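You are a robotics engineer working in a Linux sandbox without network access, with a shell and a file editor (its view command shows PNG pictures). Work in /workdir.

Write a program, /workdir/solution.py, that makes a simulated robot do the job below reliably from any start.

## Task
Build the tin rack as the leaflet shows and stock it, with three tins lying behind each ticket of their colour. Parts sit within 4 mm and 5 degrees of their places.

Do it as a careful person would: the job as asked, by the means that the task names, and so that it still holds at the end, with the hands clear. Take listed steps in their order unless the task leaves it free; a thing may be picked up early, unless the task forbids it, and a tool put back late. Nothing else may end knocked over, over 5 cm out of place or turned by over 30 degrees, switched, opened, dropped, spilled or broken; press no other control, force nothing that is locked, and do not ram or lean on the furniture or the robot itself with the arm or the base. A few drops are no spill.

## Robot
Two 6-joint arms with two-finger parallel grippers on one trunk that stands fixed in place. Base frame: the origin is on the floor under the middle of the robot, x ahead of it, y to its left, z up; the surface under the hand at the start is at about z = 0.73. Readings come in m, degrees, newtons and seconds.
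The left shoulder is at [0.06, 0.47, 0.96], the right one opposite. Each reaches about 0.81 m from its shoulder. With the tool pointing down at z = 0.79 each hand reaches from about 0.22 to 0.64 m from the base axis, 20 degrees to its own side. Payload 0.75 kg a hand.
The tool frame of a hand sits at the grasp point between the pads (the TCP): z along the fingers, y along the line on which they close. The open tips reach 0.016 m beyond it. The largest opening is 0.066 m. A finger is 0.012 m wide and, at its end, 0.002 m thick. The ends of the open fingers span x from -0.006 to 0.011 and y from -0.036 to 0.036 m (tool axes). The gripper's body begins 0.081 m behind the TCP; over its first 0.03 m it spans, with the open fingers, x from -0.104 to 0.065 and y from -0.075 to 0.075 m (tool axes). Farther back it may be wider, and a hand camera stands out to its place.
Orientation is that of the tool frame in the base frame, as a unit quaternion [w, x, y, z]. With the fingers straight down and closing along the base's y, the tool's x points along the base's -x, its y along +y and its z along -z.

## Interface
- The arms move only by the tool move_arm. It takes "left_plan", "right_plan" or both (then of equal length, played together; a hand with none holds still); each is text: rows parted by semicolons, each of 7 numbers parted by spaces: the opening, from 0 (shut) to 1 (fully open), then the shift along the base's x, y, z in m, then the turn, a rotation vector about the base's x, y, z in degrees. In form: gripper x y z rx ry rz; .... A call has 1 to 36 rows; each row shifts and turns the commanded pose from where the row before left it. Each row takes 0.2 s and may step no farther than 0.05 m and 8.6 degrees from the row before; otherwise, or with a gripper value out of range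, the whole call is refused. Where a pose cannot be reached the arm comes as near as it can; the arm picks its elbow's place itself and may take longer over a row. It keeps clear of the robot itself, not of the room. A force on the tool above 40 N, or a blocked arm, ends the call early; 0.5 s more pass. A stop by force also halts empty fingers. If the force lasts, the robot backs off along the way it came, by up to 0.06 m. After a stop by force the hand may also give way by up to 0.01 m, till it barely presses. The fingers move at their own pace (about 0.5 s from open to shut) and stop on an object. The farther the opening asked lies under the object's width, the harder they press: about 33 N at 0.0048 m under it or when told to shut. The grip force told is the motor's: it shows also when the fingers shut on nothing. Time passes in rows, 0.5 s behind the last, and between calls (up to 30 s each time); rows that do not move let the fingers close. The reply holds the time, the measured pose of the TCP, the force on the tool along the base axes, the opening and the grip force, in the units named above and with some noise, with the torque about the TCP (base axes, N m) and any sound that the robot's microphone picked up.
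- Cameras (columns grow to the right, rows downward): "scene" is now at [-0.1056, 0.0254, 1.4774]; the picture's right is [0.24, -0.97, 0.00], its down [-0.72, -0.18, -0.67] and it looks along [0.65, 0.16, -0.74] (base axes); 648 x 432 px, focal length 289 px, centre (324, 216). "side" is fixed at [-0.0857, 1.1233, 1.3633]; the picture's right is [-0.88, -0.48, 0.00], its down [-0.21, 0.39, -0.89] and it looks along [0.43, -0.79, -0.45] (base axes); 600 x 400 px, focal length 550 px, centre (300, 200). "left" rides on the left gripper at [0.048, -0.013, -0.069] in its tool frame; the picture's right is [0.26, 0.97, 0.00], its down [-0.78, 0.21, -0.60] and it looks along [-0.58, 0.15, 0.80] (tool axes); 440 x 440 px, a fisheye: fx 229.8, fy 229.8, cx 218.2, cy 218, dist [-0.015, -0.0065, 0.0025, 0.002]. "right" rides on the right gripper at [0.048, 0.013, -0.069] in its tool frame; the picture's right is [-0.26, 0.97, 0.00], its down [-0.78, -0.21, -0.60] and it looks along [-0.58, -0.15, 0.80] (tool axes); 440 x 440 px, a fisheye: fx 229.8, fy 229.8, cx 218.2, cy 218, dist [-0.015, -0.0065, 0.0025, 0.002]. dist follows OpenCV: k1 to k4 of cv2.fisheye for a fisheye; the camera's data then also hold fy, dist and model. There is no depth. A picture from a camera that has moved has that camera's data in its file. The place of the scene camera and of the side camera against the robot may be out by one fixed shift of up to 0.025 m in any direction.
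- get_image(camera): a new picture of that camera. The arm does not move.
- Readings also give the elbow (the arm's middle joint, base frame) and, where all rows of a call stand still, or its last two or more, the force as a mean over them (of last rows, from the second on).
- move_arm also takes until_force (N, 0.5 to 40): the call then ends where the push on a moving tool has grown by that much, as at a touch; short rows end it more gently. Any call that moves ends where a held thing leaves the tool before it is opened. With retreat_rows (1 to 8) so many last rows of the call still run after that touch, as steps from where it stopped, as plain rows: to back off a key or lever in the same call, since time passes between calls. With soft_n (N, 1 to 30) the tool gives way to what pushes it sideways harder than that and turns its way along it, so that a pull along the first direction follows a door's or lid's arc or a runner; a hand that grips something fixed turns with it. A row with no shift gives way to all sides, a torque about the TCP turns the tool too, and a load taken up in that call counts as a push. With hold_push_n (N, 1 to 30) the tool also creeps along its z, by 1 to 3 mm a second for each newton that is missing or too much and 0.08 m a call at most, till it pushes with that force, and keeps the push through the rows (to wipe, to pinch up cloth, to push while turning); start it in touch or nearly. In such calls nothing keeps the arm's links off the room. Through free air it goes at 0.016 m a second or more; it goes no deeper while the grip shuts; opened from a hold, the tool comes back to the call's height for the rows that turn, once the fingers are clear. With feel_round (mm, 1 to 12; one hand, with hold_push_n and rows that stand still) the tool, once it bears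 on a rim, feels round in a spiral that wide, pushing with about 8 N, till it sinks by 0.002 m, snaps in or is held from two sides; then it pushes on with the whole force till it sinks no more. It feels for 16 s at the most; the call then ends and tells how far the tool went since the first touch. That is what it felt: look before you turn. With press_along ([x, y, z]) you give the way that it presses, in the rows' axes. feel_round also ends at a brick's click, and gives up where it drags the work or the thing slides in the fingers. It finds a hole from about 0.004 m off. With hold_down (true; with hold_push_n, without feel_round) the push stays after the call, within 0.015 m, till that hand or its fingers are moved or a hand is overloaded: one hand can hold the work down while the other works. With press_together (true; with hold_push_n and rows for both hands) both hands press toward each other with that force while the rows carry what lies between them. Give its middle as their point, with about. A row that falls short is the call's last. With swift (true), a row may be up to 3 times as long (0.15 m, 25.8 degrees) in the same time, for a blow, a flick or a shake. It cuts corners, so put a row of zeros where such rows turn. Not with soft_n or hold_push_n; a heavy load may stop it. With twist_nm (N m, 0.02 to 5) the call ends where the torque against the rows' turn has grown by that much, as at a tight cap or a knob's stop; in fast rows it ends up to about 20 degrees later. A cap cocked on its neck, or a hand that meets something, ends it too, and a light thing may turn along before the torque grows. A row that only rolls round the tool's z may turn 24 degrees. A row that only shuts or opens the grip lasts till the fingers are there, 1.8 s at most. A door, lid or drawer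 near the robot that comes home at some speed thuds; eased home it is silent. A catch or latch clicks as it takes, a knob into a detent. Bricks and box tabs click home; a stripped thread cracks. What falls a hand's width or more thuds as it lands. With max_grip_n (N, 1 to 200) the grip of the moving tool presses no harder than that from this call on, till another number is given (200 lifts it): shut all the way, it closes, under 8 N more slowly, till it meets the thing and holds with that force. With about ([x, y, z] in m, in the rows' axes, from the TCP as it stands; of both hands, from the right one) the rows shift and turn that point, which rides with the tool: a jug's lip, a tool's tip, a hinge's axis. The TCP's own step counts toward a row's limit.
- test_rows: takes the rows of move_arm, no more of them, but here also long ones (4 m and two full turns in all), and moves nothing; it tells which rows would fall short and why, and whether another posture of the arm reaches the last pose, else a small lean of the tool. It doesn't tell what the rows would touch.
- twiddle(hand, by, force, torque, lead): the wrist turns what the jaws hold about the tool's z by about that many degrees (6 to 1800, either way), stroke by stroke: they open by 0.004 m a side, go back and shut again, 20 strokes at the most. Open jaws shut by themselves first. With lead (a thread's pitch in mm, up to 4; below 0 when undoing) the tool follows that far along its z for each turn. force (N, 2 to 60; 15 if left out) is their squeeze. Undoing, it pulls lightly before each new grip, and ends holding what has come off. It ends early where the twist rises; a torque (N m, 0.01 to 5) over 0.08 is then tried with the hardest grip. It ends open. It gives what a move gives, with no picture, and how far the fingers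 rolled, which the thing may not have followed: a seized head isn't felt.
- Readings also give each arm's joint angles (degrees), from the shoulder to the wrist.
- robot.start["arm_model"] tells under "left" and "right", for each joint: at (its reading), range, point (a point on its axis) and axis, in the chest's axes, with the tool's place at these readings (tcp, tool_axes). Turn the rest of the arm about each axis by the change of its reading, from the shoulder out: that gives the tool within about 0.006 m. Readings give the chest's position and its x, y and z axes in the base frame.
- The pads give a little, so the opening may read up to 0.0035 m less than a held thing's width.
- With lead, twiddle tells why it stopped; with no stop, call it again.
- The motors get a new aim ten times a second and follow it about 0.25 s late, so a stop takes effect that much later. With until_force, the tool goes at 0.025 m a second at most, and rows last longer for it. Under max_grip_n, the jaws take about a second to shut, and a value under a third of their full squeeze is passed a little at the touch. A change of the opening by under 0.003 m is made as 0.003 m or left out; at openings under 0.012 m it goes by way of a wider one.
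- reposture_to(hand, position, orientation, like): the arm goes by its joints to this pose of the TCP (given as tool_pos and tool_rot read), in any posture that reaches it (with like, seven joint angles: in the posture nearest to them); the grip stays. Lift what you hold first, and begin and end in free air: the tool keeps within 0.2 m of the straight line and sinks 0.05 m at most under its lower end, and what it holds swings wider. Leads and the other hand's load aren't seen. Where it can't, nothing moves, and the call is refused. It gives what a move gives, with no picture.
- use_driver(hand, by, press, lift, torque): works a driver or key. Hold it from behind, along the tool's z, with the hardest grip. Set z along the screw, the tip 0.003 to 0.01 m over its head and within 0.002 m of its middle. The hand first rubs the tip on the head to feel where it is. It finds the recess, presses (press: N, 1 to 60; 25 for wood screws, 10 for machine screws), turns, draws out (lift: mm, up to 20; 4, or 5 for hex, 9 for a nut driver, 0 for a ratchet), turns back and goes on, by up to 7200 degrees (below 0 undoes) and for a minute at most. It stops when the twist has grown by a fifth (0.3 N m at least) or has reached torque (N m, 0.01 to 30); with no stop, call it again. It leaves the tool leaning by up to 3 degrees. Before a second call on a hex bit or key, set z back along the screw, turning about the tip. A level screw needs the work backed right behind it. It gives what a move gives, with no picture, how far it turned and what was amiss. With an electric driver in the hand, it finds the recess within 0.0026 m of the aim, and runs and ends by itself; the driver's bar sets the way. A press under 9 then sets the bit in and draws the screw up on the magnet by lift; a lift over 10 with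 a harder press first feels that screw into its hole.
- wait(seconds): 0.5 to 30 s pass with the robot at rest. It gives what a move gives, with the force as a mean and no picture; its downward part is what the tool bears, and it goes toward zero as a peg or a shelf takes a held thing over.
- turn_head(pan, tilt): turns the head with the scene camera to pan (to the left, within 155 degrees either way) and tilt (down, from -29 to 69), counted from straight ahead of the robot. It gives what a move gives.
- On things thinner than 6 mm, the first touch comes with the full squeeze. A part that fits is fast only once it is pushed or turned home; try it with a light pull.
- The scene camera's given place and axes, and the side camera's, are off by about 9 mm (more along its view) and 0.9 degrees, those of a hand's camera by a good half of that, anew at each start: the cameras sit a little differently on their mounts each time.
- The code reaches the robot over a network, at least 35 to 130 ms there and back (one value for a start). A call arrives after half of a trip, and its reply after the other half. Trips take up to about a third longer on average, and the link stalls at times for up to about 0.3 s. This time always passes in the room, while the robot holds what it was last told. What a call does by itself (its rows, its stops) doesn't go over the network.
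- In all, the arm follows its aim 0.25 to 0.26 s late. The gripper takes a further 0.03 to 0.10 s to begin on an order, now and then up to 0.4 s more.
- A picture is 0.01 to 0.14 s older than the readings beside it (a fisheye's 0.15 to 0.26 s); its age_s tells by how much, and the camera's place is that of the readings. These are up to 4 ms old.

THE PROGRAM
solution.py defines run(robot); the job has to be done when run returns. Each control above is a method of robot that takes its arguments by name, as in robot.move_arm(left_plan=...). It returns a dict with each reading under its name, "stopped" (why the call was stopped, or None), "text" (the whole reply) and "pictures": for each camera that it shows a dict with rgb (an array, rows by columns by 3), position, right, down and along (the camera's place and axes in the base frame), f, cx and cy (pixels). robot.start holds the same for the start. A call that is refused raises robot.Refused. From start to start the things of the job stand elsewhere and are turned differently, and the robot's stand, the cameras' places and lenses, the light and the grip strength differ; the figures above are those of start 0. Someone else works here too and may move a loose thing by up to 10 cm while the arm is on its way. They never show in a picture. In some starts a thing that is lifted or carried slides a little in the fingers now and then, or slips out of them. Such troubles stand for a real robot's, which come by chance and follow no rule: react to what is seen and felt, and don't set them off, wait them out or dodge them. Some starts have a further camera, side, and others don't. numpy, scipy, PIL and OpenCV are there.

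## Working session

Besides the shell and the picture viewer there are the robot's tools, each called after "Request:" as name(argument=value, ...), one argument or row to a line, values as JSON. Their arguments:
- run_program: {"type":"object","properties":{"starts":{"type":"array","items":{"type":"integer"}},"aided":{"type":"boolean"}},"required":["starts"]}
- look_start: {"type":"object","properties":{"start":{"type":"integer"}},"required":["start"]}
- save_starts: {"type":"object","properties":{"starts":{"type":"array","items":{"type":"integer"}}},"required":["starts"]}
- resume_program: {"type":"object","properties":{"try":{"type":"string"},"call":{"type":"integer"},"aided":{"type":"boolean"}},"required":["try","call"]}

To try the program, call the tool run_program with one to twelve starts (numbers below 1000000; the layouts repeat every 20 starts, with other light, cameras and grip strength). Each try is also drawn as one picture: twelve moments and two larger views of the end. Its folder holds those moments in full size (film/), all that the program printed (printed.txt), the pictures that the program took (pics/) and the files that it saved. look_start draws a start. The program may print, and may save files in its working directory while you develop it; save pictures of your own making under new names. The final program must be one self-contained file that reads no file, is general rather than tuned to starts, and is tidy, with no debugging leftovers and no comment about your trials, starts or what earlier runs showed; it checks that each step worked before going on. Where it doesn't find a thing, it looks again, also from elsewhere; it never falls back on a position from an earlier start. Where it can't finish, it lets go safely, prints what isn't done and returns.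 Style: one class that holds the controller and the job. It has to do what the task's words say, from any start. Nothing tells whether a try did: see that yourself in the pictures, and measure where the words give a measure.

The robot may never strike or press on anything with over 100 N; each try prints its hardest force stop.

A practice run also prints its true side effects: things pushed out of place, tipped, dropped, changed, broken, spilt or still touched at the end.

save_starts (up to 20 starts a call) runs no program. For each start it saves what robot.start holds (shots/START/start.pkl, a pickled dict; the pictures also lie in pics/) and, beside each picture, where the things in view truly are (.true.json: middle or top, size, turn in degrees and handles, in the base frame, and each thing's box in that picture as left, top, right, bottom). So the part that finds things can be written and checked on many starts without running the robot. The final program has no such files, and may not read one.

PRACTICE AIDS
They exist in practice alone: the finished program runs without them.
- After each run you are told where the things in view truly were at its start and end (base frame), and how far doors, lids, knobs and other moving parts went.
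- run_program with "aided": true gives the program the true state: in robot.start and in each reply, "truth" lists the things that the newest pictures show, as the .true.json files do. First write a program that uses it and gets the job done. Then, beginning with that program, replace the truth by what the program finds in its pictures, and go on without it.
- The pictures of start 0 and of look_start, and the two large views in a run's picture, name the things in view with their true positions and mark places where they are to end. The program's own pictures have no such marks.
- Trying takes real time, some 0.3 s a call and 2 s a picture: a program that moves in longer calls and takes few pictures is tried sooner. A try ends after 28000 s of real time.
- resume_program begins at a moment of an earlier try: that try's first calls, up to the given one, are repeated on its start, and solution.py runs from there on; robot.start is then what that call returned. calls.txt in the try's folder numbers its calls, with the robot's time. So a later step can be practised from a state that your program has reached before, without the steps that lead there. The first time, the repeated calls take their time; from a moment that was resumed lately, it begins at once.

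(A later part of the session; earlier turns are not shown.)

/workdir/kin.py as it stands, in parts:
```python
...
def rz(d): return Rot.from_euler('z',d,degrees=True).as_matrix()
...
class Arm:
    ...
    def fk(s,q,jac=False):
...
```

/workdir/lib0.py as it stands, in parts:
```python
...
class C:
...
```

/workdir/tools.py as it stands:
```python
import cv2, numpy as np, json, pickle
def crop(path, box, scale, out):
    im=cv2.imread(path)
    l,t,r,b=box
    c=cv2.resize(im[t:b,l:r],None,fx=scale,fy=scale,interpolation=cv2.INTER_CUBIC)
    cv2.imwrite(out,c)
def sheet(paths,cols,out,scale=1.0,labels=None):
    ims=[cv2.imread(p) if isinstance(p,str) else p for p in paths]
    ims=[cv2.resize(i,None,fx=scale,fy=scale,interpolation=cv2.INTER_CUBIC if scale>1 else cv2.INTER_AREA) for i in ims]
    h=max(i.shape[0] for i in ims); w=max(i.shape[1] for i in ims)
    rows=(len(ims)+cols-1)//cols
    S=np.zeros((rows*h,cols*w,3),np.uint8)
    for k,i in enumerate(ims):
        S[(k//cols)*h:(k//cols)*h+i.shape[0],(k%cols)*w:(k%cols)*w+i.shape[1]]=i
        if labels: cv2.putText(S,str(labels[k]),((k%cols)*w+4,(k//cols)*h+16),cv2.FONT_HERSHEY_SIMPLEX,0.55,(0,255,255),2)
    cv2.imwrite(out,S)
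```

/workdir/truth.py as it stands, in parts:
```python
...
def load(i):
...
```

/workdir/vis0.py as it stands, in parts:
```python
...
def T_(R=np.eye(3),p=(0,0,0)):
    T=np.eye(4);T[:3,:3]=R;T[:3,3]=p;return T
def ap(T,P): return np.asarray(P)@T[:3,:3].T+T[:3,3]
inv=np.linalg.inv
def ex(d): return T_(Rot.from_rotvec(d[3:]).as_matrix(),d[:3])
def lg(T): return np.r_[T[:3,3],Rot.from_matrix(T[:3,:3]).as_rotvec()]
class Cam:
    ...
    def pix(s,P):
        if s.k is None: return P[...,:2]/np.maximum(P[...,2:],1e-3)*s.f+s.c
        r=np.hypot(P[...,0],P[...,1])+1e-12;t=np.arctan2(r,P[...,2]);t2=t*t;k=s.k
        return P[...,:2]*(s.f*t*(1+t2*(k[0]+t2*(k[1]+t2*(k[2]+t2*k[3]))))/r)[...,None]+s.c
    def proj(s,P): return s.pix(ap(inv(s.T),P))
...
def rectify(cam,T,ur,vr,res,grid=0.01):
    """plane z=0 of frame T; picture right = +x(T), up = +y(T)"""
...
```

View /workdir/v/a.png

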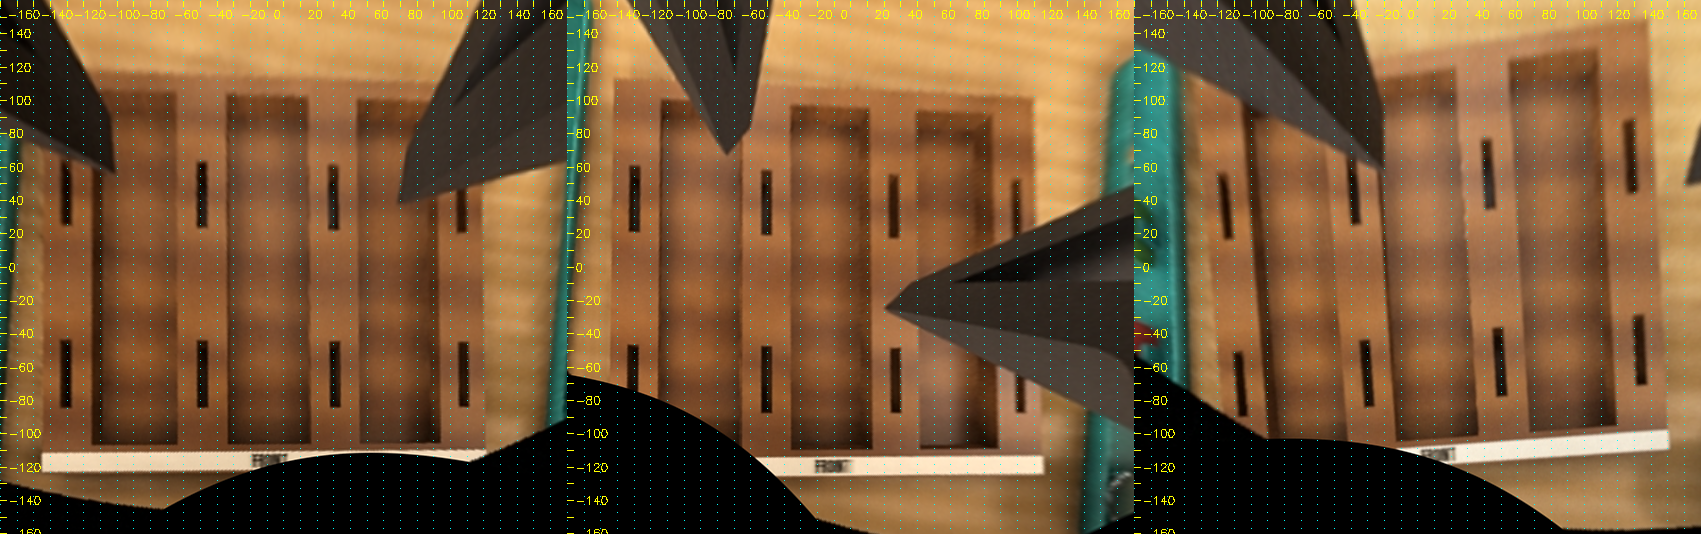

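```bash
cd /workdir; cat > eng.py <<'EOF'
"""development version of the edge fitter (parametric shapes)"""
from vis0 import *
from scipy.spatial import ConvexHull
class Shape:
    def __init__(s): s.E=[];s.solids=[];s.sv=[]
    def edge(s,a,b,f1,f2,dark=0,smooth=0):
        # f1,f2: vectors from the edge across the two faces; dark=+1: face 1 darker, -1: face 2 darker
        s.E.append(np.r_[a,b,f1,f2,dark,smooth])
    def solid(s,V): s.sv.append(np.array(V,float))
    def prism(s,poly,axis,lo,hi,solid=True,skip=(),smooth=0):
        poly=np.array(poly,float);n=len(poly)
        def P(q,w): return np.insert(q,axis,w)
        area=np.sum(poly[:,0]*np.roll(poly[:,1],-1)-poly[:,1]*np.roll(poly[:,0],-1))
        for i in range(n):
            a,b,z=poly[i],poly[(i+1)%n],poly[i-1];d=(b-a)/np.linalg.norm(b-a)
            inn=np.array([-d[1],d[0]])*np.sign(area)*0.008
            if i not in skip:
                for w,o in((lo,hi),(hi,lo)): s.edge(P(a,w),P(b,w),P(inn,0),P([0,0.],o-w))
            s.edge(P(a,lo),P(a,hi),P(b-a,0),P(z-a,0),0,smooth)
        if solid: s.solid([P(q,w) for q in poly for w in(lo,hi)])
    def box(s,lo,hi,**k): s.prism([(lo[0],lo[1]),(hi[0],lo[1]),(hi[0],hi[1]),(lo[0],hi[1])],2,lo[2],hi[2],**k)
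    def rect(s,x0,x1,y0,y1,z,dark=0,sides=(0,1,2,3)):
        c=[(x0,y0),(x1,y0),(x1,y1),(x0,y1)];w=[(0,y1-y0,0),(x0-x1,0,0),(0,y0-y1,0),(x1-x0,0,0)]
        for i in sides:
            f=np.array(w[i],float);u=f/np.linalg.norm(f)
            s.edge((*c[i],z),(*c[(i+1)%4],z),u*min(0.008,np.linalg.norm(f)),-u*0.008,dark)
    def done(s,hull=True):
        s.E=np.array(s.E)
        if hull:
            for V in s.sv:
                s.solids.append(np.unique(ConvexHull(V).equations.round(7),axis=0))
        return s
def hidden(eye,P,bodies):
    out=np.zeros(len(P),bool)
    for sh,T in bodies:
        Ti=inv(T);e=ap(Ti,eye);Q=ap(Ti,P)
        for H in sh.solids:
            d0=H[:,:3]@e+H[:,3]+0.0004;d1=Q@H[:,:3].T+H[:,3]+0.0004
            with np.errstate(divide='ignore',invalid='ignore'): t=d0/(d0-d1)
            miss=((d0>0)&(d1>0)).any(1)
            tin=np.where((d0>0)&(d1<=0),t,0).max(1);tout=np.where((d0<=0)&(d1>0),t,1).min(1)
            out|=~miss&(tin<tout)
    return out
def prep(cam):
    if hasattr(cam,'im'): return
    cam.im=cv2.GaussianBlur(cam.rgb.astype(np.float32),(0,0),0.6)
    g=cam.im.max(2);h,w=g.shape
    m=np.ones((h,w),bool)
    if cam.k is not None:
        v,u=np.mgrid[:h,:w];m=np.hypot(u-cam.c[0],v-cam.c[1])<232
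        sat=g-cam.im.min(2)
        d=((sat<0.3*g+3)&(g<130)).astype(np.uint8)
        d=cv2.morphologyEx(d,cv2.MORPH_OPEN,np.ones((7,7),np.uint8))
        n,lab,st,_=cv2.connectedComponentsWithStats(d)
        d=np.isin(lab,[i for i in range(1,n) if st[i,4]>1500]).astype(np.uint8)
        m&=cv2.dilate(d,np.ones((9,9),np.uint8))==0
    m[:3]=m[-3:]=False;m[:,:3]=m[:,-3:]=False
    cam.ok=m
def samples(cam,sh,T,bodies,step=4.,minw=2.5):
    prep(cam);E=sh.E;M=inv(cam.T)@T
    a=cam.pix(ap(M,E[:,:3]));b=cam.pix(ap(M,E[:,3:6]));m=cam.pix(ap(M,(E[:,:3]+E[:,3:6])/2))
    ln=np.linalg.norm(a-m,axis=1)+np.linalg.norm(b-m,axis=1)
    n=np.minimum(ln//step,80).astype(int);idx=np.repeat(np.arange(len(E)),n)
    t=(np.arange(len(idx))-np.repeat(np.cumsum(n)-n,n)+1.0)/(n[idx]+1.0)
    e=E[idx];d=e[:,3:6]-e[:,:3];P=e[:,:3]+d*t[:,None];C=ap(M,P);uv=cam.pix(C)
    tg=cam.pix(ap(M,P+d*0.01))-uv;tg/=np.linalg.norm(tg,axis=1)[:,None]+1e-12;nn=np.c_[-tg[:,1],tg[:,0]]
    w1=np.sum((cam.pix(ap(M,P+e[:,6:9]))-uv)*nn,1);w2=np.sum((cam.pix(ap(M,P+e[:,9:12]))-uv)*nn,1)
    sil=w1*w2>0
    keep=np.where(sil,np.maximum(abs(w1),abs(w2))>1.5,(np.minimum(abs(w1),abs(w2))>minw)&(e[:,13]==0))
    h,w=cam.ok.shape;ui=np.round(uv).astype(int)
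    keep&=(ui[:,0]>=0)&(ui[:,0]<w)&(ui[:,1]>=0)&(ui[:,1]<h)&(C[:,2]>0.005)
    keep[keep]=cam.ok[ui[keep,1],ui[keep,0]]
    keep[keep]=~hidden(cam.T[:3,3],ap(T,P[keep]),bodies)
    pol=-e[:,12]*np.sign(w1)
    return dict(idx=idx[keep],t=t[keep],P=P[keep],uv=uv[keep],n=nn[keep],pol=pol[keep])
def profile(cam,S,R,h=0.5):
    o=np.arange(-R-1,R+1.01,h);n=S['n'];tg=np.c_[n[:,1],-n[:,0]];v=0
    for k in(-1.3,0,1.3):
        q=(S['uv'][:,None]+n[:,None]*o[None,:,None]+k*tg[:,None]).astype(np.float32)
        v=v+cv2.remap(cam.im,q[...,0],q[...,1],cv2.INTER_CUBIC,borderMode=cv2.BORDER_REPLICATE)/3
    k=int(round(0.5/h));g=v[:,2*k:]-v[:,:-2*k];mid=v[:,k:-k]
    mag=np.linalg.norm(g,axis=2)
    mag=np.where(g.sum(2)*S['pol'][:,None]<0,0,mag)
    return o[k:-k],mag,mid.mean((1,2))
def match(cam,S,R,sig):
    o,mag,lev=profile(cam,S,R)
    pk=(mag[:,1:-1]>=mag[:,:-2])&(mag[:,1:-1]>mag[:,2:])
    rel=mag[:,1:-1]/(lev[:,None]+30)
    st=rel/(rel+0.08)
    sc=pk*st*np.exp(-0.5*(o[1:-1]/sig)**2)
    j=sc.argmax(1);i=np.arange(len(j));l,c,r=mag[i,j],mag[i,j+1],mag[i,j+2]
    off=o[j+1]+0.5*np.clip(0.5*(l-r)/np.minimum(l-2*c+r,-1e-6),-0.5,0.5)
    w=np.where((sc[i,j]>0)&(rel[i,j]>0.025),st[i,j],0)
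    return off,w
def draw(cam,bodies,scale=2,flip=True,extra=()):
    im=cv2.resize(cv2.cvtColor(cam.rgb,cv2.COLOR_RGB2BGR),None,fx=scale,fy=scale,interpolation=cv2.INTER_CUBIC)
    for sh,T in bodies:
        S=samples(cam,sh,T,list(bodies)+list(extra),step=3,minw=0.5)
        for u in (S['uv']+0.5)*scale-0.5:
            x,y=np.round(u).astype(int);im[y:y+1+(scale>2),x:x+1+(scale>2)]=(255,255,0)
            if scale<=2: im[y,min(x+1,im.shape[1]-1)]=(255,255,0)
    return cv2.rotate(im,cv2.ROTATE_180) if flip and cam.k is not None else im
def orient_maps(cam,sig):
    prep(cam)
    if not hasattr(cam,'om'):
        L=np.log(cv2.GaussianBlur(cam.im,(0,0),0.8)+25)
        gx=cv2.Sobel(L,cv2.CV_32F,1,0,scale=1/8);gy=cv2.Sobel(L,cv2.CV_32F,0,1,scale=1/8)
        xx=(gx*gx).sum(2);yy=(gy*gy).sum(2);xy=(gx*gy).sum(2)
        mag=np.sqrt(xx+yy);ang=0.5*np.arctan2(2*xy,xx-yy);st=mag**2/(mag**2+0.06**2)*cam.ok
        cam.om=[(st*np.cos(ang-k*np.pi/12)**16).astype(np.float32) for k in range(12)]
    r=int(2*sig)+1;ker=cv2.getStructuringElement(cv2.MORPH_ELLIPSE,(r,r))
    return np.array([cv2.GaussianBlur(cv2.dilate(m,ker),(0,0),max(sig*0.6,0.5)) for m in cam.om])
def coarse(cam,bodies,sp,sr,rng=np.random.default_rng(0),N=1500,sigs=(8,5,3,2,1.2)):
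    T0=cam.T.copy();mean=np.zeros(6);Lc=np.diag([sp]*3+[sr]*3);L0=Lc.copy()
    for sig in sigs:
        cam.T=T0@ex(mean);P=[];n=[]
        for sh,T in bodies:
            S=samples(cam,sh,T,bodies,step=8);P.append(ap(T,S['P']));n.append(S['n'])
        P=np.vstack(P);n=np.vstack(n);b=np.round(np.arctan2(n[:,1],n[:,0])/np.pi*12).astype(int)%12
        M=orient_maps(cam,sig);uv=cam.proj(P)
        J=np.stack([(cam.pix(ap(inv(T0@ex(mean+e*1e-4)),P))-uv)/1e-4 for e in np.eye(6)],-1)
        m0=mean.copy()
        for it in range(2):
            D=mean+rng.standard_normal((N,6))@Lc.T
            q=np.round(uv+np.einsum('ijk,nk->nij',J,D-m0)).astype(int)
            sc=M[b,np.clip(q[...,1],0,M.shape[1]-1),np.clip(q[...,0],0,M.shape[2]-1)].mean(1)-0.004*((D/np.diag(L0))**2).sum(1)
            top=D[np.argsort(-sc)[:N//30]];mean=top.mean(0);Lc=np.linalg.cholesky(1.5*np.cov(top.T)+1e-3*L0@L0)
    cam.T=T0@ex(mean);return sc.max()
def bundle(cams,scene,par,free,iters=((5,3),(4,2),(3,1.5),(2,1),(2,0.8),(2,0.8)),sp=0.02,sr=0.06,verbose=True,fixcam=False):
    """scene(par,hull)-> list of (Shape,T); free: dict name->prior sigma"""
    names=list(free);K=len(names);par=dict(par);p0=np.array([par[k] for k in names]);Tp=[c.T.copy() for c in cams]
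    for R,sig in iters:
        B=scene(par,True);Bd=[scene({**par,k:par[k]+1e-2},False) for k in names]
        n=K+6*len(cams);H=np.zeros((n,n));g=np.zeros(n);stat=[]
        for ci,cam in enumerate(cams):
            Js=[];rs=[];ws=[]
            for bi,(sh,T) in enumerate(B):
                S=samples(cam,sh,T,B)
                if len(S['t'])==0: continue
                off,w=match(cam,S,R,sig);W=ap(T,S['P']);J=np.zeros((len(w),K+6))
                for k in range(K):
                    s2,T2=Bd[k][bi];e=s2.E[S['idx']];W2=ap(T2,e[:,:3]+(e[:,3:6]-e[:,:3])*S['t'][:,None])
                    if abs(W2-W).max()>1e-9: J[:,k]=np.sum((cam.proj(W2)-S['uv'])*S['n'],1)/1e-2
                for k in range(6): J[:,K+k]=np.sum((cam.pix(ap(inv(cam.T@ex(np.eye(6)[k]*1e-5)),W))-S['uv'])*S['n'],1)/1e-5
                Js.append(J);rs.append(off);ws.append(w/(1+(off/(0.6*sig))**2))
            if not Js: stat.append((0,0));Js=[np.zeros((1,K+6))];rs=[np.zeros(1)];ws=[np.zeros(1)]
            J=np.vstack(Js);r=np.concatenate(rs);w=np.concatenate(ws)*2
            ix=np.r_[:K,K+6*ci:K+6*ci+6];H[np.ix_(ix,ix)]+=J.T@(J*w[:,None]);g[ix]+=J.T@(w*r)
            pw=1/np.array([sp]*3+[sr]*3)**2*(1e8 if fixcam else 1);H[ix[K:],ix[K:]]+=pw;g[ix[K:]]-=pw*lg(inv(Tp[ci])@cam.T)
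            stat.append((len(r),round(float(np.mean((abs(r)<0.8)&(w>0))),2)))
        pw=1/np.array([free[k] for k in names])**2;H[range(K),range(K)]+=pw;g[:K]-=pw*(np.array([par[k] for k in names])-p0)
        d=np.linalg.solve(H,g)
        for k in range(K): par[names[k]]+=d[k]
        for ci,cam in enumerate(cams): cam.T=cam.T@ex(d[K+6*ci:K+6*ci+6])
    sd=np.sqrt(np.diag(inv(H)))
    if verbose: print(stat);print(', '.join('%s=%.2f(%.2f)'%(k,par[k],sd[i]) for i,k in enumerate(names)))
    return par
EOF
cat > m_base.py <<'EOF'
from eng import *
from tools import *
def base(p,hull=True):
    s=Shape();m=1e-3;X=p['L']/2*m;Y=p['W']/2*m
    s.box((-X,-Y,0),(X,Y,0.016))
    for k in(-1,0,1): s.rect(p['p0']*m,p['p1']*m,(k*p['pitch']-p['pw']/2)*m,(k*p['pitch']+p['pw']/2)*m,0.016)
    for k in(-1.5,-.5,.5,1.5):
        for x in(p['s0'],p['s1']): s.rect((x-p['sl']/2)*m,(x+p['sl']/2)*m,(k*p['pitch']-p['sw']/2)*m,(k*p['pitch']+p['sw']/2)*m,0.016,dark=1)
    s.rect(-X,p['st']*m,-Y,Y,0.016,dark=-1,sides=(1,))
    return s.done(hull)
PB=dict(L=245,W=270,p0=-108,p1=109,pitch=80,pw=52,s0=-65,s1=45,sl=41,sw=6.5,st=-111)
if __name__=='__main__':
    L=pickle.load(open('runs/003_start1/log.pkl','rb'))
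    B=T_(rz(4),[0.437,0.041,0.73])
    ks=[2,3,4,5,6,7,8,9,11,13,14,15,28,29,30,31]
    cams=[Cam(L[i]['pic']) for i in ks]
    for c in cams: print(round(float(coarse(c,[(base(PB),B)],0.007,0.04)),2),end=' ')
    sc=lambda p,h:[(base(p,h),B)]
    p=bundle(cams,sc,PB,{k:2 for k in PB if k not in('W',)})
    p=bundle(cams,sc,p,{k:2 for k in PB if k not in('W',)})
    for k,c in zip(ks,cams): print(k,((c.T[:3,3]-c.T0[:3,3])*1000).round(1),Rot.from_matrix(c.T[:3,:3]@c.T0[:3,:3].T).as_rotvec(degrees=True).round(2))
    pickle.dump((p,{k:c.T for k,c in zip(ks,cams)}),open('fit_base.pkl','wb'))
    sheet([draw(c,sc(p,True)) for c in (cams[2],cams[7])],2,'v/a.png')
EOF
time python3 m_base.py
```

```text
0.79 0.8 0.79 0.81 0.74 0.68 0.78 0.71 0.82 0.81 0.79 0.8 0.76 0.73 0.75 0.76 [(670, 0.96), (721, 0.98), (499, 0.99), (716, 0.97), (323, 0.93), (521, 0.87), (687, 0.96), (776, 0.89), (499, 0.77), (591, 0.84), (397, 0.91), (347, 0.97), (660, 0.97), (616, 0.86), (743, 0.95), (726, 0.96)]
L=243.81(0.14), p0=-106.23(0.08), p1=109.83(0.11), pitch=80.99(0.02), pw=50.98(0.03), s0=-63.22(0.09), s1=46.90(0.12), sl=41.01(0.09), sw=6.58(0.03), st=-110.56(0.07)
[(670, 0.97), (721, 0.98), (499, 0.99), (717, 0.97), (323, 0.93), (521, 0.87), (687, 0.96), (777, 0.89), (500, 0.81), (592, 0.85), (397, 0.92), (347, 0.97), (660, 0.97), (616, 0.86), (743, 0.96), (726, 0.96)]
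L=243.76(0.14), p0=-106.22(0.08), p1=109.83(0.11), pitch=80.99(0.02), pw=50.98(0.03), s0=-63.22(0.09), s1=46.90(0.12), sl=41.01(0.09), sw=6.58(0.03), st=-110.55(0.07)
2 [-2.3 -2.5  2.9] [-1.85 -0.85 -0.43]
3 [ 0.4 -3.2  1.5] [-2.06 -1.49  0.29]
4 [-0.2 -1.6  1.2] [-1.76 -1.69  0.43]
5 [-1.2 -2.1  2.5] [-1.99 -1.15  0.04]
6 [-1.4 -1.   2.8] [-1.75 -1.46  0.1 ]
7 [ 0.9 -1.4  3.3] [-1.52 -2.03  0.76]
8 [ 0.1 -4.3  2.1] [-1.5  -1.79  1.14]
9 [ 0.1 -3.2  2.1] [-1.3 -1.9  1.1]
11 [-3.6 -2.9  2.7] [-1.9  -0.49 -0.37]
13 [-3.9 -3.1  3.3] [-1.87 -0.43 -0.32]
14 [-0.9 -2.3  2. ] [-0.82 -2.04  1.25]
15 [-1.  -1.2  1.2] [-1.51 -1.87  0.47]
28 [0.1 2.3 2.2] [ 3.17  1.71 -3.75]
29 [0.9 2.9 1.8] [ 3.01  1.54 -4.37]
30 [-1.6  3.3  1.9] [ 2.8   1.9  -4.52]
31 [-4.5  0.8  1.3] [ 1.88  1.54 -4.65]
real	0m14.522s
user	0m13.723s
sys	0m0.816s
```

View /workdir/v/a.png

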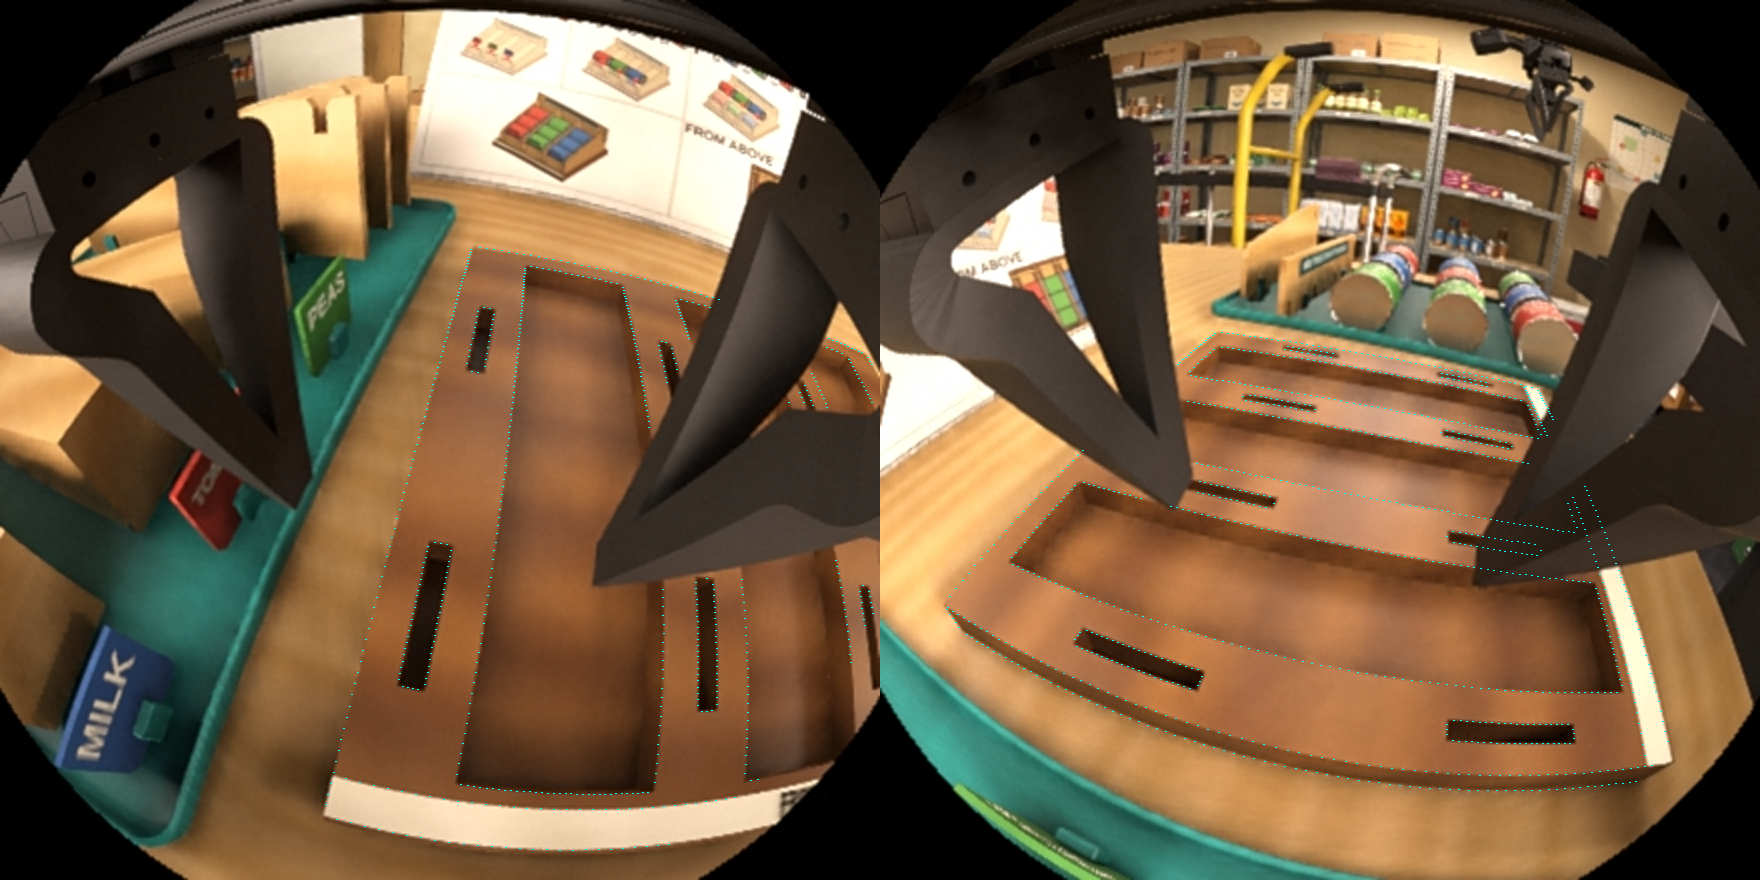

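```bash
cd /workdir
cat > m_kin.py <<'EOF'
from eng import *
from scipy.optimize import least_squares
L=pickle.load(open('runs/003_start1/log.pkl','rb'));s=pickle.load(open('shots/1/start.pkl','rb'))
p,Ts=pickle.load(open('fit_base.pkl','rb'))
A={h:Arm(s['arm_model'][h],np.array(s['chest position'])) for h in('left','right')}
def pred(k,x):
    l=L[k];h=l['cam'];q=np.array(l['state'][h+'_joint angles'])[[0,1,3,4,5,6]];x=x[3:15] if h=='left' else x[15:27]
    p0,R0=A[h].fk(q);p1,R1=A[h].fk(q+x[:6])
    return T_(R1,p1)@inv(T_(R0,p0))@Cam(l['pic']).T0@ex(np.r_[x[6:9]*1e-3,np.radians(x[9:12])])
def res(x):
    W=T_(p=[0.437,0.041,0])@T_(rz(x[2]),[x[0]*1e-3,x[1]*1e-3,0])@T_(p=[-0.437,-0.041,0]);r=[]
    for k,T in Ts.items():
        P=pred(k,x);T=W@T
        r+=[*((T[:3,3]-P[:3,3])*1000),*(Rot.from_matrix(T[:3,:3]@P[:3,:3].T).as_rotvec(degrees=True)*3)]
    return np.r_[r,x[:3]/[.7,.7,.3]*.5,x[3:]/np.tile([3]*6+[4]*3+[.5]*3,2)*.5]
o=least_squares(res,np.zeros(27));print(o.x[:3].round(2),o.x[3:15].round(2),o.x[15:].round(2))
for k,r in zip(Ts,o.fun[:6*len(Ts)].reshape(-1,6)): print(k,r[:3].round(1),(r[3:]/3).round(2),L[k]['state'][L[k]['cam']+'_joint angles'])
pickle.dump({k:pred(k,o.x) for k in range(40)},open('fit_cams.pkl','wb'))
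EOF
python3 m_kin.py; python3 -c "
from eng import *
from tools import *
L=pickle.load(open('runs/003_start1/log.pkl','rb'));Ts=pickle.load(open('fit_cams.pkl','rb'))
def cam(k):
    c=Cam(L[k]['pic']);c.T=Ts[k];return c
# plane x=const, picture right = -y, up = z
Rp=np.array([[0,0,-1],[-1,0,0],[0,1,0.]])
ims=[rectify(cam(20),T_(Rp,[0.285,0.367,0.734]),(-0.125,0.125),(-0.01,0.075),0.0003), rectify(cam(21),T_(Rp,[0.285,0.367,0.734]),(-0.125,0.125),(-0.01,0.075),0.0003),
rectify(cam(25),T_(rz(-90),[0.55,0.35,0.734]),(-0.16,0.16),(-0.06,0.1),0.0004),rectify(cam(38),T_(rz(-90),[0.55,-0.29,0.734]),(-0.16,0.16),(-0.06,0.1),0.0004)]
sheet(ims,2,'v/a.png')
"
```

```text
[ 1.37 -0.51 -0.65] [ 0.21 -0.37  0.65  0.53 -2.35 -0.42  1.56  3.08 -0.01 -0.45 -0.05 -0.05] [-0.66 -1.4   1.08  2.36 -0.83  3.41  1.22 -5.6   3.76  0.1  -0.2  -0.05]
2 [-0.3  0.   0.1] [ 0.03 -0.04  0.03] [58.6, 34.2, 0.0, 77.5, -20.0, 59.2, 66.8]
3 [ 0.   0.1 -0.1] [-0.04  0.05 -0.02] [46.3, 34.2, 0.0, 81.9, 0.0, 53.7, 6.4]
4 [ 0.5  0.1 -0.2] [-0.1   0.01  0.03] [43.5, 33.1, 0.0, 95.9, 0.4, 51.6, 42.3]
5 [ 0.1  0.3 -0. ] [-0.07 -0.01  0.01] [53.8, 36.9, 0.0, 87.7, -10.2, 49.9, 59.7]
6 [0.  0.5 0. ] [-0.08  0.13  0.15] [38.8, 39.3, 0.0, 84.6, -12.6, 45.1, 46.6]
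7 [ 0.3  0.  -0.4] [ 0.01 -0.04 -0.04] [39.6, 38.2, 0.0, 92.2, 10.5, 21.4, -14.2]
8 [-0.4 -0.5  0. ] [ 0.01 -0.07 -0.06] [43.5, 31.6, 0.0, 100.0, 25.4, 39.0, -64.4]
9 [-0.2  0.1  0. ] [ 0.04 -0.08 -0.1 ] [33.8, 33.2, 0.0, 93.3, 24.8, 46.7, -72.2]
11 [-0.2 -0.2 -0.3] [ 0.05 -0.13 -0.  ] [62.5, 31.0, 0.0, 99.7, -26.2, 44.0, 80.2]
13 [-0.5 -0.4  0.3] [ 0.07 -0.06  0.04] [62.5, 30.8, 0.0, 99.6, -26.2, 43.7, 80.1]
14 [-0.1  0.2  0.1] [-0.03 -0.07 -0.04] [24.6, 17.6, 0.0, 116.4, 29.5, 42.5, -87.3]
15 [0.1 0.2 0.3] [-0.03  0.04  0.08] [35.9, 21.3, 0.0, 106.0, 0.5, 51.7, 35.5]
28 [-0.1 -0.3  0.1] [ 0.06 -0.02 -0.04] [61.2, 41.9, 0.0, 63.5, -19.3, 65.7, 67.0]
29 [-0.   0.2  0.1] [-0.01  0.07 -0.04] [59.6, 41.5, 0.0, 80.0, -22.2, 51.1, 71.5]
30 [ 0.2  0.1 -0. ] [-0.04 -0.05  0.01] [52.6, 38.8, 0.0, 85.1, -4.1, 32.9, 10.0]
31 [-0.2 -0.1 -0.3] [ 0.01 -0.01  0.04] [41.2, 41.0, 0.0, 77.2, 20.6, 52.3, -60.1]
```

View /workdir/v/a.png

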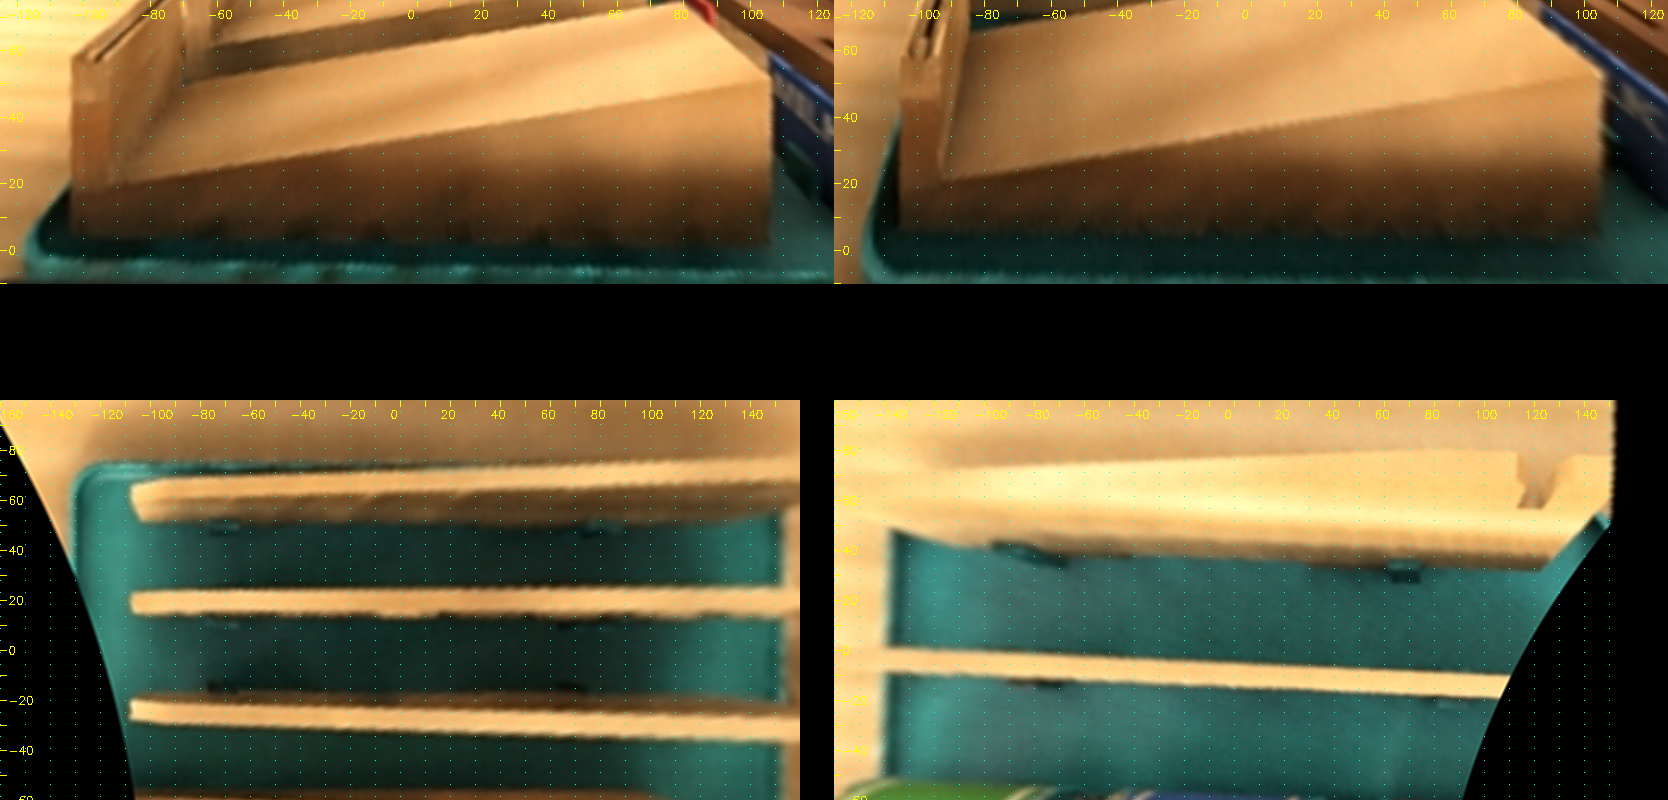

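```bash
cd /workdir
python3 -c "
from eng import *
from tools import *
L=pickle.load(open('runs/003_start1/log.pkl','rb'));Ts=pickle.load(open('fit_cams.pkl','rb'))
def cam(k):
    c=Cam(L[k]['pic']);c.T=Ts[k];return c
Rp=np.array([[0,0,-1],[-1,0,0],[0,1,0.]])
ims=[rectify(cam(k),T_(Rp,[0.531,0.35,0.734]),(-0.125,0.135),(-0.01,0.125),0.0003) for k in (15,22)]
H=T_(rz(-2),[0.386,-0.292,0.734])
ims+=[rectify(cam(k),H@T_(Rp,[0.155,0,0]),(-0.14,0.14),(-0.01,0.075),0.00032) for k in (34,32)]
ims+=[rectify(cam(k),H@T_(Rp,[0.2,0,0]),(-0.14,0.14),(-0.01,0.125),0.00032) for k in (34,37)]
sheet(ims,2,'v/a.png')
"
```

```text
(no output)
```

View /workdir/v/a.png

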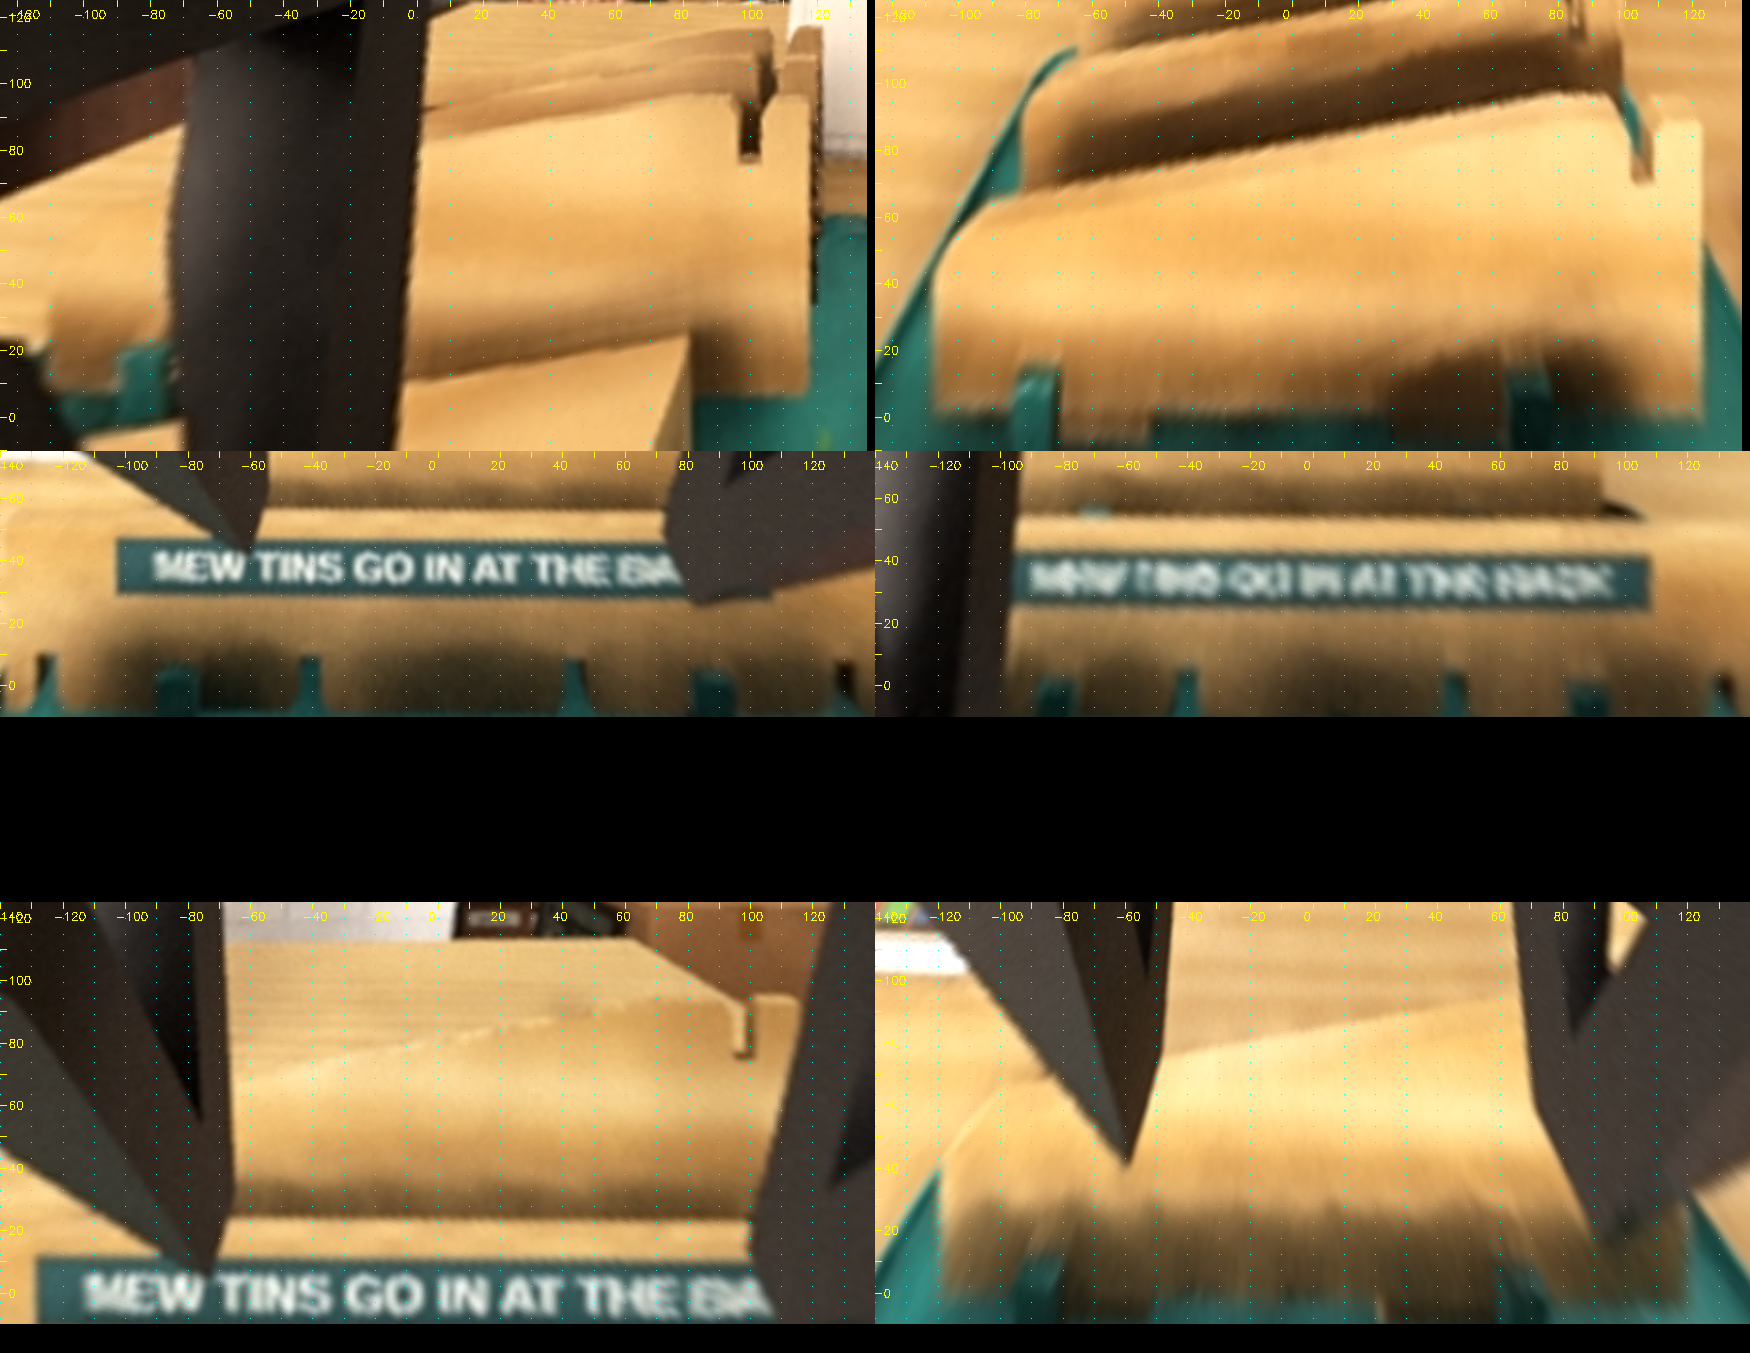

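```bash
cd /workdir; cat > shapes0.py <<'EOF'
from eng import *
m=1e-3
def base(p,hull=True):
    s=Shape();Y=0.135
    s.box((-0.1237,-Y,0),(0.120,Y,0.016))
    for k in(-1,0,1): s.rect(-0.108,0.108,(k*81-25.5)*m,(k*81+25.5)*m,0.016)
    for k in(-1.5,-.5,.5,1.5):
        for x in(-65,45): s.rect((x-20.5)*m,(x+20.5)*m,(k*81-3.3)*m,(k*81+3.3)*m,0.016,dark=1)
    s.rect(-0.1237,-0.1124,-Y,Y,0.016,dark=-1,sides=(1,))
    return s.done(hull)
def divider(p,hull=True):
    s=Shape();t=p['dt']/2*m;xn=p['xn'];h=p['h1'];w=p['nw']/2;tl=p['tl']/2;td=p['td']
    poly=[(p['x0'],0),(-65-tl,0),(-65-tl,-td),(-65+tl,-td),(-65+tl,0),(45-tl,0),(45-tl,-td),(45+tl,-td),(45+tl,0),(p['x1'],0),(p['x1'],h),
          (xn+p['cw'],h),(xn+w,h-p['cd']),(xn+w,h-p['nd']),(xn-w,h-p['nd']),(xn-w,h-p['cd']),(xn-p['cw'],h),(p['xt'],h),(p['xf'],p['hf']),(p['x0'],p['hc'])]
    s.prism(np.array(poly)*m,1,-t,t,solid=False)
    for q in([poly[i] for i in(0,19,18,17,16,15)]+[(xn-w,0)],[poly[i] for i in(9,10,11,12)]+[(xn+w,0)],[(xn-8,0),(xn+8,0),(xn-8,h-p['nd']),(xn+8,h-p['nd'])],poly[1:5],poly[5:9]):
        s.solid([(a*m,y,b*m) for a,b in q for y in(-t,t)])
    return s.done(hull)
def ramp(p,hull=True):
    s=Shape();L=107.5;li=-L+p['lt']
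    poly=[(-L,0),(L,0),(L,p['rb']),(li,p['rf']),(li,p['lh']),(-L,p['lh'])]
    s.prism(np.array(poly)*m,1,-.025,.025,solid=False)
    s.solid([(a*m,y,b*m) for a,b in[(li,0),(L,0),(L,p['rb']),(li,p['rf'])] for y in(-.025,.025)])
    s.solid([(a*m,y,b*m) for a in(-L,li) for b in(0,p['lh']) for y in(-.025,.025)])
    s.rect((p['sx']-p['sw']/2)*m,(p['sx']+p['sw']/2)*m,-p['sl']/2*m,p['sl']/2*m,p['sz']*m,dark=1)
    return s.done(hull)
def header(p,hull=True):
    s=Shape();t=p['ht']/2*m;Y=p['hl']/2;poly=[(-Y,0)];w=p['hnw']/2
    for k in(-1.5,-.5,.5,1.5):
        y=k*81;poly+=[(y-p['hcw'],0),(y-w,p['hcd']),(y-w,p['hnd']),(y+w,p['hnd']),(y+w,p['hcd']),(y+p['hcw'],0)]
    poly+=[(Y,0),(Y,p['hh']),(-Y,p['hh'])]
    s.prism(np.array(poly)*m,0,-t,t,solid=False)
    s.solid([(x,y*m,z*m) for x in(-t,t) for y in(-Y,Y) for z in(p['hnd'],p['hh'])])
    for a,b in((-Y,-127),(-116,-46),(-35,35),(46,116),(127,Y)): s.solid([(x,y*m,z*m) for x in(-t,t) for y in(a,b) for z in(0,p['hh'])])
    c=[(-p['ll']/2,p['l0']),(p['ll']/2,p['l0']),(p['ll']/2,p['l1']),(-p['ll']/2,p['l1'])];inn=[(0,0,1),(0,-1,0),(0,0,-1),(0,1,0)]
    for i in range(4): s.edge((-t-2e-4,*np.array(c[i])*m),(-t-2e-4,*np.array(c[(i+1)%4])*m),np.array(inn[i])*.005,-np.array(inn[i])*.005,1)
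    return s.done(hull)
def ticket(p,hull=True):
    s=Shape();s.box((-.001,-.02,0),(.001,.02,.036));return s.done(hull)
def tin(p,hull=True):
    s=Shape();a=np.arange(24)*np.pi/12;s.prism(np.c_[np.cos(a),np.sin(a)]*.0265,1,-.035,.035,smooth=1);return s.done(hull)
P0=dict(dt=6,xn=102,h1=85,nw=6.6,tl=40,td=9,x0=-108,x1=120,cw=6,cd=6,nd=19,xt=76,xf=-90,hf=54,hc=42,
 lt=12,rb=48,rf=16,lh=58,sx=-102,sw=3,sl=41,sz=57,ht=6,hl=270,hnw=6.6,hcw=6,hcd=6,hnd=18,hh=58,ll=200,l0=34,l1=52)
EOF
cat > m_left.py <<'EOF'
from shapes0 import *
from tools import *
L=pickle.load(open('runs/003_start1/log.pkl','rb'));Ts=pickle.load(open('fit_cams.pkl','rb'))
def cam(k):
    c=Cam(L[k]['pic']);c.T=Ts[k].copy();return c
def scene(p,h=True):
    r=ramp(p,h);d=divider(p,h);t=ticket(p,h);Z=rz(-90)
    return [(r,T_(Z,[0.31+0.078*i,0.367,0.734])) for i in range(3)]+[(d,T_(Z,[(p['dx']+p['dp']*i)*m,p['dy']*m,0.734+p['td']*m])) for i in range(3)]+\
      [(t,T_(Z,[0.31+0.078*i,0.227,0.734])) for i in range(3)]+[(base(p,h),T_(rz(p['ba']),[p['bx']*m,p['by']*m,0.73]))]
if __name__=='__main__':
    P=dict(P0,dx=529,dp=36,dy=350,ba=3.6,bx=439.5,by=41)
    ks=[4,6,14,15,16,17,18,19,20,21,22,23,24,25,26]
    cams=[cam(k) for k in ks]
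    P=bundle(cams,scene,P,{k:4 for k in 'dx dp dy bx by ba rb rf'.split()},iters=((9,6),(8,5),(6,4),(5,3),(4,2)),sp=0.001,sr=0.003)
    fr={k:4 for k in 'dx dp dy bx by ba dt xn h1 nw td x0 x1 cw cd nd xt xf hf hc lt rb rf lh tl'.split()}
    P=bundle(cams,scene,P,fr,iters=((7,4),(6,4),(5,3),(4,2),(3,1.5),(2,1),(2,1)),sp=0.001,sr=0.003)
    pickle.dump((P,{k:c.T for k,c in zip(ks,cams)}),open('fit_left.pkl','wb'))
    sheet([draw(cams[ks.index(k)],scene(P),3)[a:a+620,b:b+900] for k,a,b in ((15,100,100),(23,650,100),(17,450,200),(19,400,100))],2,'v/a.png')
EOF
time python3 m_left.py
```

```text
[(1018, 0.74), (786, 0.69), (843, 0.86), (1033, 0.79), (1036, 0.83), (742, 0.73), (517, 0.59), (506, 0.76), (683, 0.7), (622, 0.72), (678, 0.83), (752, 0.88), (549, 0.8), (757, 0.77), (626, 0.6)]
dx=527.67(0.06), dp=36.05(0.04), dy=353.27(0.06), bx=438.74(0.09), by=41.55(0.05), ba=3.51(0.03), rb=53.37(0.06), rf=17.25(0.10)
[(1023, 0.76), (784, 0.77), (842, 0.9), (1034, 0.82), (1037, 0.88), (834, 0.8), (519, 0.72), (614, 0.73), (678, 0.78), (637, 0.76), (688, 0.9), (749, 0.91), (557, 0.87), (753, 0.77), (633, 0.63)]
dx=527.27(0.07), dp=35.99(0.05), dy=350.26(0.35), bx=439.13(0.10), by=41.66(0.05), ba=3.59(0.03), dt=6.25(0.06), xn=99.11(0.36), h1=85.68(0.17), nw=6.70(0.18), td=9.84(0.16), x0=-106.67(0.36), x1=116.27(0.35), cw=6.31(0.25), cd=4.94(0.39), nd=18.06(0.23), xt=76.54(0.73), xf=-94.69(0.62), hf=52.12(0.22), hc=40.14(0.46), lt=12.01(0.06), rb=53.43(0.07), rf=16.79(0.12), lh=56.76(0.11), tl=38.25(0.70)
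real	0m10.517s
user	0m10.501s
sys	0m0.224s
```

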